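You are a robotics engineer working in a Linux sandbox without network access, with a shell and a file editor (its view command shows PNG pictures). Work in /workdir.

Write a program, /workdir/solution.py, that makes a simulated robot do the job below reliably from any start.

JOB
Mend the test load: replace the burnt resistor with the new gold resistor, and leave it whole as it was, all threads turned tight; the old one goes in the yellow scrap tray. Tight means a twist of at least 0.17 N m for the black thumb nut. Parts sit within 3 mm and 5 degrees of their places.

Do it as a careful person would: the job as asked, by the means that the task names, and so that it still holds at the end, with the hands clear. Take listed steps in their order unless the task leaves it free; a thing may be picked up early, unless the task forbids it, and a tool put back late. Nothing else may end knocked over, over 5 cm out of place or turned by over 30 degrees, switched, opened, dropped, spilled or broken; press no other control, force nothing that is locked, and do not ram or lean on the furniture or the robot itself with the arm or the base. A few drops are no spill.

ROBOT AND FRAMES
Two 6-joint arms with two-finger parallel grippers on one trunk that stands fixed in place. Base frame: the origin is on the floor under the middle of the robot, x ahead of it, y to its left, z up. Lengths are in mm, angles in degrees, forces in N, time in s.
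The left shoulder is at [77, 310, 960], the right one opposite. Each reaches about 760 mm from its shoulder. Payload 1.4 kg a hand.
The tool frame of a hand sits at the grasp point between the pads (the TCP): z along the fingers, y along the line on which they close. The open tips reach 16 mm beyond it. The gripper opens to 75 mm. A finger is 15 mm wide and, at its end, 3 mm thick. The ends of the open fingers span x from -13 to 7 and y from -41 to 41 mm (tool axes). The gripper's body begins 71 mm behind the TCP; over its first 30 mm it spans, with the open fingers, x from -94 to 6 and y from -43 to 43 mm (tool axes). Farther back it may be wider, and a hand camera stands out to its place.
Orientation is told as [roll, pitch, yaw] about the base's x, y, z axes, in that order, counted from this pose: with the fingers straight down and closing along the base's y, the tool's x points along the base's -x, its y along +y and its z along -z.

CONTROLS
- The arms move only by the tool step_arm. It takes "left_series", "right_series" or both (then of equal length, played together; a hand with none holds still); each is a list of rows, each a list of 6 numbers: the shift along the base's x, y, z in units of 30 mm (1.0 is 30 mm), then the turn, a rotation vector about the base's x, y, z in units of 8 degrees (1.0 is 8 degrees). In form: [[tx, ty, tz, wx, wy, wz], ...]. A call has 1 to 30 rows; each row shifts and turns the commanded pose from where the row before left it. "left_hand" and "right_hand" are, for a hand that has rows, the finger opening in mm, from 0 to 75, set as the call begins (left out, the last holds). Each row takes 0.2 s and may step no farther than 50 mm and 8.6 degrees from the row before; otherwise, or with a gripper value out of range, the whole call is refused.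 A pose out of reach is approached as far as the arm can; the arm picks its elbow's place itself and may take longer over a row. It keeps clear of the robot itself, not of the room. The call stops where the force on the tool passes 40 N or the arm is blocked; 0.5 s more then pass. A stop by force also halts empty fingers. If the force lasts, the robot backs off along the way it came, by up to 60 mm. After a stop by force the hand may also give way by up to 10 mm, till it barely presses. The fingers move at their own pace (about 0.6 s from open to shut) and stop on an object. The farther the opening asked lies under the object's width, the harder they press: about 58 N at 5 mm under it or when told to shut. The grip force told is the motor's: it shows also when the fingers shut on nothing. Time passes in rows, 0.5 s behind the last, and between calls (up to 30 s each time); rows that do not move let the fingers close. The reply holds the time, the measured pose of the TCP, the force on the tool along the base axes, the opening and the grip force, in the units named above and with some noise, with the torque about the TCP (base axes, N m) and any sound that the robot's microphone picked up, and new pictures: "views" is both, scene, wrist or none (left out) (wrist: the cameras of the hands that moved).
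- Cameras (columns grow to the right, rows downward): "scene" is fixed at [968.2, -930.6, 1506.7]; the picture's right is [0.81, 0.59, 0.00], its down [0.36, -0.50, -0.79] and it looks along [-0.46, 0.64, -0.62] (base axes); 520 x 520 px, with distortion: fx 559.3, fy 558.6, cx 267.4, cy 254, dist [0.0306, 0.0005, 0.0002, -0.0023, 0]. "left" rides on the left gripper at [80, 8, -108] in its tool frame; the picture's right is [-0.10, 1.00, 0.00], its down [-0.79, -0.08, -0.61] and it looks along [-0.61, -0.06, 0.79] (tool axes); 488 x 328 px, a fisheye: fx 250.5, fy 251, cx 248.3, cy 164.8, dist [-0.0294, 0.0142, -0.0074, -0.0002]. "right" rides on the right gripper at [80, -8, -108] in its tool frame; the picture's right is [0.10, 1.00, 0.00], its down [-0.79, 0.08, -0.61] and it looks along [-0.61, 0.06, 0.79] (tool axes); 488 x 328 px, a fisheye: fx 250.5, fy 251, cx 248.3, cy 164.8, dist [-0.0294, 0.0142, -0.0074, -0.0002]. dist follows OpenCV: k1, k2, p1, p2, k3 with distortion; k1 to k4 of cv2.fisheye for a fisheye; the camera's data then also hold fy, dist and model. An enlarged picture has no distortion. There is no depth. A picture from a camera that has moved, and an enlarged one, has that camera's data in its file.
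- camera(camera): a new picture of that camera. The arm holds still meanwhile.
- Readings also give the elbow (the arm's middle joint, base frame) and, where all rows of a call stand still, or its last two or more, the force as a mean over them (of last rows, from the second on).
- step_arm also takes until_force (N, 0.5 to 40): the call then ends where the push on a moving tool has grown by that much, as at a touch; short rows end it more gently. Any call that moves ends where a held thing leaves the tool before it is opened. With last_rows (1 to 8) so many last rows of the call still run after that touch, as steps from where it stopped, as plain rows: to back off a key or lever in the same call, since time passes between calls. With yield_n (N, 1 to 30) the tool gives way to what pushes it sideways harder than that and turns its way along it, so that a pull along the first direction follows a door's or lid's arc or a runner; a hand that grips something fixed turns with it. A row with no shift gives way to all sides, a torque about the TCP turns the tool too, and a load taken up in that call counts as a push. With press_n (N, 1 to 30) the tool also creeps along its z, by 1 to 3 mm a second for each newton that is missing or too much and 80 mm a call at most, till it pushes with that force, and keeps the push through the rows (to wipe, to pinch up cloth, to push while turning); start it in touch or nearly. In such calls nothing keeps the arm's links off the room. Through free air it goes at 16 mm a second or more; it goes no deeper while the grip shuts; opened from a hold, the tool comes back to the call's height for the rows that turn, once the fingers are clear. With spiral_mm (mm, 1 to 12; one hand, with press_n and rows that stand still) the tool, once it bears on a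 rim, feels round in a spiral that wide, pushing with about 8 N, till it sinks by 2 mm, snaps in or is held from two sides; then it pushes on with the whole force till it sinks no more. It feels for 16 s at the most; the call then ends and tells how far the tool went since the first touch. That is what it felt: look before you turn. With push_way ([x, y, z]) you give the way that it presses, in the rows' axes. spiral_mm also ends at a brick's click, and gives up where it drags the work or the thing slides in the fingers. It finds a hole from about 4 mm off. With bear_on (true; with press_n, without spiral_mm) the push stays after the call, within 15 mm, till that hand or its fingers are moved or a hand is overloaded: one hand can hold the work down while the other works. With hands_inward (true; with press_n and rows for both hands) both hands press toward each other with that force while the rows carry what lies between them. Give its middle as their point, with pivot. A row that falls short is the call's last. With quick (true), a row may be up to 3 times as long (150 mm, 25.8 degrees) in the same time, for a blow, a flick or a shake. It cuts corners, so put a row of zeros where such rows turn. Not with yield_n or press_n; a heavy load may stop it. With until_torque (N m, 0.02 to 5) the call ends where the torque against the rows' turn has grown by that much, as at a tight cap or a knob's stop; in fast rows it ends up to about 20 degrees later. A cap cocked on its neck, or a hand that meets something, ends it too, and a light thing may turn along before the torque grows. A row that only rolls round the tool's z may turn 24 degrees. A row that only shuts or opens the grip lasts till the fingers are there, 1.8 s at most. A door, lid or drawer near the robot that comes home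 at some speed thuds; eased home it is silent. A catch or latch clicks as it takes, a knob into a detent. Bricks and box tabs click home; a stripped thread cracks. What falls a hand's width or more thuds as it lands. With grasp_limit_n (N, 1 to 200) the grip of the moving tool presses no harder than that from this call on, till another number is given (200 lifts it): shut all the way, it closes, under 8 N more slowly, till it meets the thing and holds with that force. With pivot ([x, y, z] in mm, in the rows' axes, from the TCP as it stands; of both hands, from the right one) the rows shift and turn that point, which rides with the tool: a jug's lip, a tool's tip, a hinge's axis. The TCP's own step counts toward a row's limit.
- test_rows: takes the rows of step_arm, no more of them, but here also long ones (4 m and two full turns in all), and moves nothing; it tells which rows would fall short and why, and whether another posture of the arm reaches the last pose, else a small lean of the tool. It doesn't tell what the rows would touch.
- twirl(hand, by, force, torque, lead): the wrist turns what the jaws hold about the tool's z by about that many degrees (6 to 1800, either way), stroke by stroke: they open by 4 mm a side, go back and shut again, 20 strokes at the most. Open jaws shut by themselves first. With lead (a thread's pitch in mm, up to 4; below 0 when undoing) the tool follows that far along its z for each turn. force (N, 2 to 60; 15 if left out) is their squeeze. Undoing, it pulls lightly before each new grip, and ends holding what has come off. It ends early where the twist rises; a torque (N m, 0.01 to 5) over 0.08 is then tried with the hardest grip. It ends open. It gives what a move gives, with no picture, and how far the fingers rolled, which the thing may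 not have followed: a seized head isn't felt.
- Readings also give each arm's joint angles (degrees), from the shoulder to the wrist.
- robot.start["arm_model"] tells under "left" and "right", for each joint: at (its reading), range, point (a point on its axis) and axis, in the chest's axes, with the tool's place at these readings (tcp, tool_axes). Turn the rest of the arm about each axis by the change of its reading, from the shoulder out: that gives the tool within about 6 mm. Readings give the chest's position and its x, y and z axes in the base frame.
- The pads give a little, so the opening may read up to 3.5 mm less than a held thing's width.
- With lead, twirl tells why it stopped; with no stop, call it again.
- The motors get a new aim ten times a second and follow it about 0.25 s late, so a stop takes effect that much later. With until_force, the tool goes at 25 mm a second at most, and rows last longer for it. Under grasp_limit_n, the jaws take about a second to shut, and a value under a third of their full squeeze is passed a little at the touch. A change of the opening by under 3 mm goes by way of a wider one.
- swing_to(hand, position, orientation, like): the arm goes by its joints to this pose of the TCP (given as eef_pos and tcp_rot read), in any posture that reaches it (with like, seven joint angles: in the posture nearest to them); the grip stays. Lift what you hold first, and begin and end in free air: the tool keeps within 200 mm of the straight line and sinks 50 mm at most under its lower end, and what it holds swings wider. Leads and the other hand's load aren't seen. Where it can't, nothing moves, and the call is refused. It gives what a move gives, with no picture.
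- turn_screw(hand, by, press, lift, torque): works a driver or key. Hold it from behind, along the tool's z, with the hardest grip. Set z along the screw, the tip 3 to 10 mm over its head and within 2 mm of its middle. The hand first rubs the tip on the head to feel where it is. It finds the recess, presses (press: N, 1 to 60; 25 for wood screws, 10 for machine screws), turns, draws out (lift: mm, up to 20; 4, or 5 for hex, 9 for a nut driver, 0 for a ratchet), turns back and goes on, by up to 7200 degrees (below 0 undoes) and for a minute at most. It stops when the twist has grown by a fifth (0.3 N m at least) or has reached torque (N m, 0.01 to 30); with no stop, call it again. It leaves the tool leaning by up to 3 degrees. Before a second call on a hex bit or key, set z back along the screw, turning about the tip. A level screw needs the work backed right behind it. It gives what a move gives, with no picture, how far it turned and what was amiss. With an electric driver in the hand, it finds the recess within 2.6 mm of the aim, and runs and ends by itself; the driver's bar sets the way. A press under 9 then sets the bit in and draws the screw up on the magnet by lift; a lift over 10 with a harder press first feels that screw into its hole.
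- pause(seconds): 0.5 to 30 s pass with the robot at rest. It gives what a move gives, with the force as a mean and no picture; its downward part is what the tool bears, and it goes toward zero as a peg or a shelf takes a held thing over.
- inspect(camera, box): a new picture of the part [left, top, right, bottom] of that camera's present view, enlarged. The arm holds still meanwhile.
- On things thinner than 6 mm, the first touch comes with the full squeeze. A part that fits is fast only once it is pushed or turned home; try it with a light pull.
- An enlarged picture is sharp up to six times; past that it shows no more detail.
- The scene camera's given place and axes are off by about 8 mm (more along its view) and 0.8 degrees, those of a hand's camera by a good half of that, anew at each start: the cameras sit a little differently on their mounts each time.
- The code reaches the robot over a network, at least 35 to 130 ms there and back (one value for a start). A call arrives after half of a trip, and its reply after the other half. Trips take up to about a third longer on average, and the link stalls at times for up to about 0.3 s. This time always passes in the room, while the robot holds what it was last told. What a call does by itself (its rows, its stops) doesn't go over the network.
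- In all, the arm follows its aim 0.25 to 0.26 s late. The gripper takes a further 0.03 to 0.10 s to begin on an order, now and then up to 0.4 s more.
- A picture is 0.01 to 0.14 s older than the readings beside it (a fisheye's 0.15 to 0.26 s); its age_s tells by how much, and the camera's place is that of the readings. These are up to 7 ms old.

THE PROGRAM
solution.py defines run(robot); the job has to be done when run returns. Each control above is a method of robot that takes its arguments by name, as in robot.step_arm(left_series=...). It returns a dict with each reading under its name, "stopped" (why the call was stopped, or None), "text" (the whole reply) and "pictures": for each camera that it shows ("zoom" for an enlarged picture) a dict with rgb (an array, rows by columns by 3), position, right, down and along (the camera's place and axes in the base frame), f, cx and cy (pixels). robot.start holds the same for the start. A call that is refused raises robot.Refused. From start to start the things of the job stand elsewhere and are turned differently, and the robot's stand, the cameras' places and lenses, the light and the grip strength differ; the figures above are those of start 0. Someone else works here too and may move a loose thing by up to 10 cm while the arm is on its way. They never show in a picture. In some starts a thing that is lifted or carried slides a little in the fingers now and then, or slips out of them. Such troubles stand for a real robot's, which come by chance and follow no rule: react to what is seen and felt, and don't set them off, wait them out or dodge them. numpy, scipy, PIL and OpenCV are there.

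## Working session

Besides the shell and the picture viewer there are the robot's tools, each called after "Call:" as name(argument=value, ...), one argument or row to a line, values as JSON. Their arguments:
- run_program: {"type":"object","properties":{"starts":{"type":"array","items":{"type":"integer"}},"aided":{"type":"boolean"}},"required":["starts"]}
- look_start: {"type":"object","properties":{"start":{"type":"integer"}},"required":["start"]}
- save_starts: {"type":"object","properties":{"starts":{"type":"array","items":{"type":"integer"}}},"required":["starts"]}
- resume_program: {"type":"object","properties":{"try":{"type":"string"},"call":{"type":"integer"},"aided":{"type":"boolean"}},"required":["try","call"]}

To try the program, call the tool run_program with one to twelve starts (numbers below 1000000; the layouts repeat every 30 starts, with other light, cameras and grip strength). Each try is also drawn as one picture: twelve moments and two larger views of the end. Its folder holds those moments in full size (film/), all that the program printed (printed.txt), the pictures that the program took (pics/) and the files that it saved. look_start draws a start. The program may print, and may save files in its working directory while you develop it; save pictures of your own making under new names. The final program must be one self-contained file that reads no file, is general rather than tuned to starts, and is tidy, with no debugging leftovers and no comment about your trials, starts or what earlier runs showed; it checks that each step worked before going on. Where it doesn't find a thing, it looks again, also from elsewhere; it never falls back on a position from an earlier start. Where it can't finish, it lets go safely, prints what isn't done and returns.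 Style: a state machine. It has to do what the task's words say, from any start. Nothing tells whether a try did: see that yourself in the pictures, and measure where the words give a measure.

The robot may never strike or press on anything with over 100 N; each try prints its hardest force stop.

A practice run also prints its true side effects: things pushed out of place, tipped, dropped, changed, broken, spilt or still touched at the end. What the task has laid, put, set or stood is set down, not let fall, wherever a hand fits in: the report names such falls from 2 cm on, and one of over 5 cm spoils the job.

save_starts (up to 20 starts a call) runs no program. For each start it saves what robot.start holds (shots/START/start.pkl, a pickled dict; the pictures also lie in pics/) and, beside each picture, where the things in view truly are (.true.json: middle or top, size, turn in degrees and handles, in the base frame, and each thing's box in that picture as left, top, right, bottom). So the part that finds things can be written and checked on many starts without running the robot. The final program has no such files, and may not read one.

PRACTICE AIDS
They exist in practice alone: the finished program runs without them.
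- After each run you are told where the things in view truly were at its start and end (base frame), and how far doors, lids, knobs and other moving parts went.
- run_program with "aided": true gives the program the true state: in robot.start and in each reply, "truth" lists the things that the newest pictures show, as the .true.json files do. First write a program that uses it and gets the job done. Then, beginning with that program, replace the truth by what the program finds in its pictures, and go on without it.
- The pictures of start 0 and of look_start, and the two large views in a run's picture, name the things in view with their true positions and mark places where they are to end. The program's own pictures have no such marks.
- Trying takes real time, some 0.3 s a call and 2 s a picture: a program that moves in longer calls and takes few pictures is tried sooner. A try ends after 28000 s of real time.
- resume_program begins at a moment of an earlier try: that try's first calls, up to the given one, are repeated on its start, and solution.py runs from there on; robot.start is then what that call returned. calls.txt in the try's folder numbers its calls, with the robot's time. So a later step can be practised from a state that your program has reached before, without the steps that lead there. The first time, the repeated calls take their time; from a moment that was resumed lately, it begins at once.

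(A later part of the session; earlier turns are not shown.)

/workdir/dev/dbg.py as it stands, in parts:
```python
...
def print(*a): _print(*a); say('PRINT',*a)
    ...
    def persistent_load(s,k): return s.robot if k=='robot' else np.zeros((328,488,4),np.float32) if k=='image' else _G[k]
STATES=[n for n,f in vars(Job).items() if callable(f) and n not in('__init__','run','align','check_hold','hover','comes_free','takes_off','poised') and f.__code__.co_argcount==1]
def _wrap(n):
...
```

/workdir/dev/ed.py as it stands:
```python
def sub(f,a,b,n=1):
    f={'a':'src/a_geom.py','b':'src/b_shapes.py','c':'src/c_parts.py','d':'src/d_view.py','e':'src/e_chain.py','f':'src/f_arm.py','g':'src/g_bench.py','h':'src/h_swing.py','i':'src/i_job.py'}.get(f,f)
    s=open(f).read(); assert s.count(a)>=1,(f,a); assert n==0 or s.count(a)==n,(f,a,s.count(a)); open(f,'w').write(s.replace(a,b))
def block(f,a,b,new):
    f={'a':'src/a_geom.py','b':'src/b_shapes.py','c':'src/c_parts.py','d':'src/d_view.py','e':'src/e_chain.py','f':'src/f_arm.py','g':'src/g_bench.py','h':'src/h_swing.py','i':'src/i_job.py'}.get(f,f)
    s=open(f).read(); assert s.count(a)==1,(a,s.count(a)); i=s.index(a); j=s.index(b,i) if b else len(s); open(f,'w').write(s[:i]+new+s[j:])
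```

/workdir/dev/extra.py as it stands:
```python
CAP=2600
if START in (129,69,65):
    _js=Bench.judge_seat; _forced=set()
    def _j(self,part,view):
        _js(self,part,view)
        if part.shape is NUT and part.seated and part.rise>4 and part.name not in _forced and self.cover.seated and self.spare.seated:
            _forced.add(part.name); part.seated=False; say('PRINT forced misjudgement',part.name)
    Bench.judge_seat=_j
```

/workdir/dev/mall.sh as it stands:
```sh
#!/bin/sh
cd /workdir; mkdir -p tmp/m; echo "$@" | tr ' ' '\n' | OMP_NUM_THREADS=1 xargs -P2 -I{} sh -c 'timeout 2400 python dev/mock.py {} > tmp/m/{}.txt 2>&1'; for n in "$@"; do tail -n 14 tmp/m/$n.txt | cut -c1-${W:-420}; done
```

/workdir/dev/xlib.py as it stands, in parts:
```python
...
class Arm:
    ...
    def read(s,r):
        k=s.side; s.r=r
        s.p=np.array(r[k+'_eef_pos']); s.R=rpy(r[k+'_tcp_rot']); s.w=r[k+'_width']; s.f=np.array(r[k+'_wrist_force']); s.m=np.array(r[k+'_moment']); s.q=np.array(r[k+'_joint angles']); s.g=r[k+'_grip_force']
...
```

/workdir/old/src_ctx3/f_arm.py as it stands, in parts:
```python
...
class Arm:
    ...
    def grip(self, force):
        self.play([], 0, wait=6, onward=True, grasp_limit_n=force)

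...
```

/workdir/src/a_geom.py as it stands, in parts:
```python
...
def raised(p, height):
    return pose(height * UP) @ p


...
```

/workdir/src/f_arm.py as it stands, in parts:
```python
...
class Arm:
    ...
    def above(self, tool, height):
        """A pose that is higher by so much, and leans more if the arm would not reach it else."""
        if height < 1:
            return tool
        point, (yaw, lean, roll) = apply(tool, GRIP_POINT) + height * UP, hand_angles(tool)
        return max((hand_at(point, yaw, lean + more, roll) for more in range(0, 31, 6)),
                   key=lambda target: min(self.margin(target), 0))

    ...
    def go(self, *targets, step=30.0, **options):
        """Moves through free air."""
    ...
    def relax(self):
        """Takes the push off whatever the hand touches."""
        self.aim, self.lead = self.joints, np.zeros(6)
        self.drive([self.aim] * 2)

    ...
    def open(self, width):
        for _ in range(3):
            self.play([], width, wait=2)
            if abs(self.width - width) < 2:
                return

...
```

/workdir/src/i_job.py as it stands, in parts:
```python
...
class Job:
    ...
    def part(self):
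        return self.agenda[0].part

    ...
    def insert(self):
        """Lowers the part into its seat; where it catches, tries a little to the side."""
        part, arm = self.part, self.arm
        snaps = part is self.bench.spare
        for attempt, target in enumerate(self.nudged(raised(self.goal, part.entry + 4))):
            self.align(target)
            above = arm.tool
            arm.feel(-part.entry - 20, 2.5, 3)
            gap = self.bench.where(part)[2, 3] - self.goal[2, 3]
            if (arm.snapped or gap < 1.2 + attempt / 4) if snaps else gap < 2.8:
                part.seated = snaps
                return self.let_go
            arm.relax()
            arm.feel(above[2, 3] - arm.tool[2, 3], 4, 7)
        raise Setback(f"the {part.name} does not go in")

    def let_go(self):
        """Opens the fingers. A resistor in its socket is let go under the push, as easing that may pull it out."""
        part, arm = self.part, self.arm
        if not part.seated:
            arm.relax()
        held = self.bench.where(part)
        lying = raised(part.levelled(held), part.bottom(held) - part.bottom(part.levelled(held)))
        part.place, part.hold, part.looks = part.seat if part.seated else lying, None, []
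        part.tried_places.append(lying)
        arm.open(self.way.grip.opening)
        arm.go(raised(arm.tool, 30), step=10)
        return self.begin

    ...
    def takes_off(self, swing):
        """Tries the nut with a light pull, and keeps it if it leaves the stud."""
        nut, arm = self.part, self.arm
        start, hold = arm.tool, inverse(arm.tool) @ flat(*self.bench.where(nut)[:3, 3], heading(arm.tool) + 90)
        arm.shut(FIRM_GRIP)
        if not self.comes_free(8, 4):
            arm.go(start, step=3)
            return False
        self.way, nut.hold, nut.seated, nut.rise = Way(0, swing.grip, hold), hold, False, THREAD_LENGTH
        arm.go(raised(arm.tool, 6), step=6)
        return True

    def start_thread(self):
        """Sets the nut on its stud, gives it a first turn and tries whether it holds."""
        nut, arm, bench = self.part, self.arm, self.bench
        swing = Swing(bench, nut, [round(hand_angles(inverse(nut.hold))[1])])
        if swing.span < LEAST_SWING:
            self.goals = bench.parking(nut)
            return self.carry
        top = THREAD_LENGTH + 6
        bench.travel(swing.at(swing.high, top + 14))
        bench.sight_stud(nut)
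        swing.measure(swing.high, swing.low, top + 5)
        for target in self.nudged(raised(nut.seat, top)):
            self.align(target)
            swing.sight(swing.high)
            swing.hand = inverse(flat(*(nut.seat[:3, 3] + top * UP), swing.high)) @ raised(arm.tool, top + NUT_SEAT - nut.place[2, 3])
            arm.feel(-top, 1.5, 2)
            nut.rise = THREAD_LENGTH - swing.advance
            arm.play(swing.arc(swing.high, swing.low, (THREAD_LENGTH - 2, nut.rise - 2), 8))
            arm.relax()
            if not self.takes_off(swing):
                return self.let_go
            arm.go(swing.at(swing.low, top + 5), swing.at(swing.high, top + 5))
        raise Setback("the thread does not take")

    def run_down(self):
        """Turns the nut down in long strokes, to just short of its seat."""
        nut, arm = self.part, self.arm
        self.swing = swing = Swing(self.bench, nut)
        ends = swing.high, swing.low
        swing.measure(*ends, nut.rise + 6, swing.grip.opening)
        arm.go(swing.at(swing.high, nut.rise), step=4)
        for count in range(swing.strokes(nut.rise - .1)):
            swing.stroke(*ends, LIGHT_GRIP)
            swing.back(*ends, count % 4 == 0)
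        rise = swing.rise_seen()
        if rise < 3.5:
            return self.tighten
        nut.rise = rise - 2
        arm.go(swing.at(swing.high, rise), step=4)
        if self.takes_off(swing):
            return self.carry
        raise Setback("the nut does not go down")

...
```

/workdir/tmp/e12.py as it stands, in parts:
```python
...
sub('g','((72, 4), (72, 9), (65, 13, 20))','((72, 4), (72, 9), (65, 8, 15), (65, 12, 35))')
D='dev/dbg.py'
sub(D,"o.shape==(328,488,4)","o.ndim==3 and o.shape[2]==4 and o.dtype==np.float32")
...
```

```bash
cd /workdir; cat > tmp/e.py <<'E'
from ed import sub, block
sub('i','''                arm.go(start, step=3)
                return self.leave_on_thread
''','''                arm.go(start, step=3)
                self.leave_on_thread()
                return self.begin
''')
sub('i','''            if not self.takes_off(swing):
                return self.leave_on_thread
''','''            if not self.takes_off(swing):
                self.leave_on_thread()
                return self.begin
''')
block('i','''    def leave_on_thread(self):''','''    def run_down''','''    def leave_on_thread(self):
        nut, arm = self.part, self.arm
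        arm.relax()
        nut.place, nut.hold, nut.seated = raised(nut.seat, nut.rise), None, True
        arm.open(nut.grips[0].opening)
        arm.go(arm.above(arm.tool, 30), step=10)

''')
sub('i','''                    arm.relax()
                    arm.open(swing.grip.opening)
                    arm.go(raised(arm.tool, 40), step=10)
''','''                    self.leave_on_thread()
''')
sub('i','raised(part.seat, part.rise) if part.seated else lying','part.seat if part.seated else lying')
sub('dev/dbg.py',"'takes_off','poised')","'takes_off','poised','leave_on_thread')")
E
PYTHONPATH=dev python3 tmp/e.py; python3 - <<'E'
import pickle,numpy as np,glob,collections,re
c=collections.Counter()
for p in sorted(glob.glob('runs/02[34]*/dbg.pkl')+glob.glob('runs/019*/dbg.pkl')):
    D=pickle.load(open(p,'rb')); who={}
    for l in open(p[:-7]+'log.txt'):
        m=re.match(r'\[(\d+) [\d.]+\] +(\S+) at \[',l)
        if m: who[int(m[1])]=m[2]
    for n,(k,kw,r) in enumerate(D['calls'],1):
        if k=='step_arm' and r['left_joint angles'][3]<35: print(p[5:-8],n,who.get(n),r['left_joint angles'][3:5],r['left_wrist_force'])
E
```

```text
019_start46 323 travel.go [34.3, 62.8] [-5.0, 4.0, -0.5]
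019_start56 281 go.p [21.7, 79.6] [-2.8, 3.0, 0.7]
023_start99 759 let_go.go [32.1, 69.4] [-7.0, 5.6, -0.1]
024_start129 668 let_go.go [21.3, 73.0] [-23.4, 17.5, -10.7]
024_start129 669 None [26.1, 70.7] [-5.1, 3.2, -2.4]
024_start129 670 recover.relax [26.4, 70.2] [-12.0, 8.6, -6.5]
024_start129 671 None [27.0, 70.7] [6.8, -4.6, -0.3]
024_start129 672 recover.relax [27.3, 70.5] [6.6, -4.2, 0.4]
024_start69 682 let_go.go [33.2, 68.2] [-6.6, 4.5, -1.3]
```

```bash
cd /workdir; (W=130 sh dev/mall.sh 9 5 0 10 2>&1 | grep -v "^    "); cat src/[a-z]_*.py > solution.py; python3 -c "import ast;ast.parse(open('solution.py').read())"; python3 -m pyflakes solution.py 2>&1 | head; awk 'length>130' solution.py; rm -rf old/src_run025; cp -r src old/src_run025; cp solution.py old/solution_run025.py; diff old/solution_run022.py solution.py | grep -c '^[<>]'
```

```text
The test load is mended.
9 calls 724 pics 164 t 1003 cpu 34 set() (np.float64(3.1), 'cover', 43) spare [ 0.   0.1 16.1] 0 [0, 0, 0, 0, 0, 0, 0] nuts [np.fl
The test load is mended.
5 calls 694 pics 161 t 961 cpu 33 set() (np.float64(3.2), 'board', 562) spare [ 0.1  0.2 16.1] 0 [0, 0, 0, 0, 0, 0, 0] nuts [np.fl
The test load is mended.
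0 calls 723 pics 164 t 991 cpu 33 set() (np.float64(3.1), 'cover', 43) spare [ 0.   0.1 16.1] 0 [0, 0, 0, 0, 0, 0, 0] nuts [np.flo
The test load is mended.
10 calls 661 pics 156 t 945 cpu 33 set() (np.float64(3.2), 'cover', 521) spare [ 0.1  0.2 16.1] 0 [0, 0, 0, 0, 0, 0, 0] nuts [np.f
python3.13: No module named pyflakes
73
```

```bash
cd /workdir; sed -n 1,45p src/a_geom.py; cat src/c_parts.py; grep -n "#" solution.py | grep -v "# ----" | cut -c1-150 | head -40; python3 - <<'E'
import ast,re,collections
s=open('solution.py').read(); t=ast.parse(s); words=collections.Counter(re.findall(r'\w+',s))
names=set()
for n in ast.walk(t):
    if isinstance(n,(ast.FunctionDef,ast.ClassDef)): names.add(n.name)
    if isinstance(n,ast.Name) and isinstance(n.ctx,ast.Store): names.add(n.id)
    if isinstance(n,ast.Attribute) and isinstance(n.ctx,ast.Store): names.add(n.attr)
    if isinstance(n,ast.alias): names.add(n.asname or n.name)
print('used once:',[n for n in names if words[n]<2])
print([w for w in ('open(','truth','pickle','import os','import sys','time') if w in s])
E
```

```text
"""Mends the test load with the left arm, guided by the camera on its hand.

Lengths are in mm and angles in degrees; poses are 4 x 4 matrices. The work frame has its
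origin on the table under the middle of the case, x away from the robot and z up.
"""
import re
from collections import namedtuple
from contextlib import suppress
from functools import cache
from itertools import combinations, product

import cv2
import numpy as np
from numpy.linalg import inv as inverse
from scipy.ndimage import map_coordinates, uniform_filter
from scipy.spatial import ConvexHull
from scipy.spatial.transform import Rotation


class Setback(Exception):
    """A step did not work; it may be tried again."""


# ------------------------------------------------------------------ poses

UP = np.array([0.0, 0.0, 1.0])
FINGERS_DOWN = np.diag([-1.0, 1.0, -1.0])


def rot(vector):
    return cv2.Rodrigues(np.radians(np.asarray(vector, float)))[0]


def rotvec(matrix):
    return np.degrees(cv2.Rodrigues(np.ascontiguousarray(matrix[:3, :3]))[0].ravel())


def pose(position=(0, 0, 0), rotation=np.eye(3)):
    result = np.eye(4)
    result[:3, :3], result[:3, 3] = rotation, position
    return result


def flat(x, y, z, yaw=0.0):
    return pose([x, y, z], rot([0, 0, yaw]))
# The parts. Each has its origin in the middle of its underside.
BOARD_TOP, SOCKET_FLOOR, SOCKET_RIM, SINK_SEAT, COVER_SEAT, NUT_SEAT, STUD_TOP = 8.0, 16.0, 21.2, 36.0, 52.0, 55.0, 63.0
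STUD_Y, SOCKET_YS, THREAD_PITCH, THREAD_LENGTH, TRAY_FLOOR = 72.0, (-42.0, 0.0, 42.0), 1.0, 6.0, 4.0
FIN_XS = np.linspace(-17, 17, 7)


def case_shape(gold_ys):
    """The open case, in the work frame, with gold resistors in these sockets."""
    solids = [Prism(rectangle(0, 0, 91.6, 175.6), BOARD_TOP, SOCKET_FLOOR - 1)]
    for side in (-1, 1):
        solids += [Prism(rectangle(0, side * 86.1, 91.8, 3.7), BOARD_TOP, COVER_SEAT),
                   Prism(rectangle(side * 44.05, 0, 3.7, 170), BOARD_TOP, 31.8),
                   Prism(circle(0, side * STUD_Y, 3, 8), BOARD_TOP, STUD_TOP)]
    lines = (((0, 87.95, 52.15), (44, 87.95, 52.15), (0, 1, 0), GREY, 3),
             ((0, 84.25, 52.15), (44, 84.25, 52.15), (0, -1, 0), GREY, 4),
             ((45.9, 85, 52.15), (45.9, 87.2, 52.15), (1, 0, 0), GREY, .7),
             ((45.9, 0, 31.8), (45.9, 82, 31.8), (1, 0, 0), GREY, 4),
             ((42.2, 0, 31.8), (42.2, 82, 31.8), (-1, 0, 0), GREY, 5),
             ((46, 0, 9.65), (46, 66, 9.65), (1, 0, -1), RED, 5),
             ((0, 88, 9.65), (26, 88, 9.65), (0, 1, -1), RED, 4))
    solids += [Prism(rectangle(0, y, 60, 22.6), BOARD_TOP, SOCKET_RIM + .8) for y in SOCKET_YS]
    solids += [Prism(rectangle(0, y, 55.8, 17.75), SOCKET_FLOOR, SINK_SEAT, GOLD, 1.5, 1) for y in gold_ys]
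    return Shape(solids, [mirrored(edge(*line)) for line in lines] + [label_mark(y, SOCKET_FLOOR) for y in gold_ys])


def label_mark(y, z):
    return mark(rectangle(0, y, 50, 14.05), z + 20.5, LIGHT, 2.5, 1)


STAND = Shape([Prism(rectangle(0, -300, 250, 860), 0, 58)])    # the robot's own, round the left arm's foot
BOARD = Shape([Prism(rectangle(-10, 0, 170, 470), 0, BOARD_TOP)])
BRACKETS = Shape([Prism(rectangle(x, y, 24, 24), BOARD_TOP, 20) for x, y in product((-41, 41), (-83, 83))])
STUD = Shape([Prism(circle(0, 0, 3), 0.5, 7, GREY, 1)])
COVER = Shape([Prism(rectangle(0, 0, 92, 176), 0, 3, RED, 2.5, 1), Prism(rectangle(0, 0, 13, 54), 3, 24)],
              [mark(rectangle(x, y, 24, 3.2), 3, (-1, 0, 0, 0), 8, 1) for x in (-26, 26) for y in range(-56, 57, 8)])
COVER_HANDLE = Shape(COVER.solids[1:])
NUT = Shape([Prism(circle(0, 0, 7), 0, 3), Prism(circle(0, 0, 12.25, 48), 3, 15, DARK)],
            [mark(circle(0, 0, 3.35), 15, DARK)])
SINK = Shape([Prism(rectangle(0, 0, 36, 160), 0, 4, DARK, 3, 1), Prism(rectangle(0, 0, 35.8, 120), 4, 15.8)],
             [edge((x + side, -58, 16), (x + side, 58, 16), (side, 0, 0), GREY, 12)
              for x in FIN_XS for side in (-1, 1) if abs(x + side) < 17]
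             + [edge((x - .6, side * 60, 16), (x + .6, side * 60, 16), (0, side, 0), GREY, .6)
                for x in FIN_XS for side in (-1, 1)],
             [edge((-17, side * 80, 4), (17, side * 80, 4), (0, side, 0), GREY, 2) for side in (-1, 1)]
             + [edge((x - .6, side * 60, 4), (x + .6, side * 60, 4), (0, side, 0), DARK, .6)
                for x in FIN_XS for side in (-1, 1)]
             + [mark(circle(0, side * STUD_Y, 4)[::-1], 4, GREY) for side in (-1, 1)])
BLOCK = Shape([Prism(rectangle(0, 0, 56, 19), .5, 19.5, GOLD, 1.5, 1)])
RESISTOR = Shape([Prism(rectangle(0, 0, 55.8, 17.75), 0, 20, GOLD, 1.5, 1)], [label_mark(0, 0)])
BURNT = Shape([Prism(rectangle(0, 0, 56, 18), 0, 20, SOOTY, 1.5, 1)])
TRAY_OUTLINE = Shape([Prism(rectangle(0, 0, 120, 90), 0, 26, GOLD, 3, 7)])
TRAY = Shape([Prism(rectangle(0, side * 42.5, 120, 5), 0, 26) for side in (-1, 1)]
             + [Prism(rectangle(side * 57.5, 0, 5, 90), 0, 26) for side in (-1, 1)])


93:# A tint weighs red, green, blue and the least of the three so that a thing stands out from what surrounds it.
220:# The parts. Each has its origin in the middle of its underside.
249:STAND = Shape([Prism(rectangle(0, -300, 250, 860), 0, 58)])    # the robot's own, round the left arm's foot
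440:GRIP_POINT = np.array([-2.0, 0.0, 11.0])    # the middle of the pads' ends, in the tool frame
442:JOINT_RESERVE = np.array([[8, 8], [8, 8], [38, 25], [12, 12], [20, 20], [9, 9]])    # kept from the limits in plans
443:CAMERA_ROOM, CAMERA_RESERVE = 66, 18    # the gap that the camera needs to the upper arm, and what plans add to it
594:JOINT_DRAG = np.array([0.17, 0.17, 0.25, 0.4, 0.35, 0.35])    # how far friction lets each joint trail its command
595:SHORTFALLS = sorted(range(380, -120, -20), key=abs)    # by how much a place to look from may be shifted toward the arm's foot
863:# yaw and roll: how the fingers lie to the part; tips: their height over its underside;
864:# shift: how far from its middle they take it; skew: by how much it turns as they shut on it
866:# hold: the part's pose in the tool frame; place: in the work frame; retreat: the shift that takes the fingers off it
888:        self.rise = 0.0    # of a nut: how far up its thread the strokes have taken it
981:VIEWPOINTS = ((-50, 12), (0, 30), (50, 12))    # the hand's turn and lean when it examines a spot
982:RIGHT_BOUND = -215    # the hand looks from no farther right, as a tall card stands beside the board
1565:RIGHT_REST = np.array([240.0, -310.0, 1100.0])    # in the base frame
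1566:CASE_LOOKOUTS = ((330, 130), (330, -20), (420, 60), (260, 250), (260, -100))    # in the base frame
1567:NUDGES = ((0, 0), (1.5, 0), (-1.5, 0), (0, 1), (0, -1), (3, 0), (-3, 0))    # along and across the camera's view
used once: []
['open(']
```

```bash
cd /workdir && cat src/[a-z]_*.py | cmp - solution.py && echo same && wc solution.py && python3 -c "import ast;ast.parse(open('solution.py').read())" && ls
```

```text
same
  2046  12618 105177 solution.py
dev
old
pics
runs
shots
solution.py
src
start0
tab.py
tmp
```

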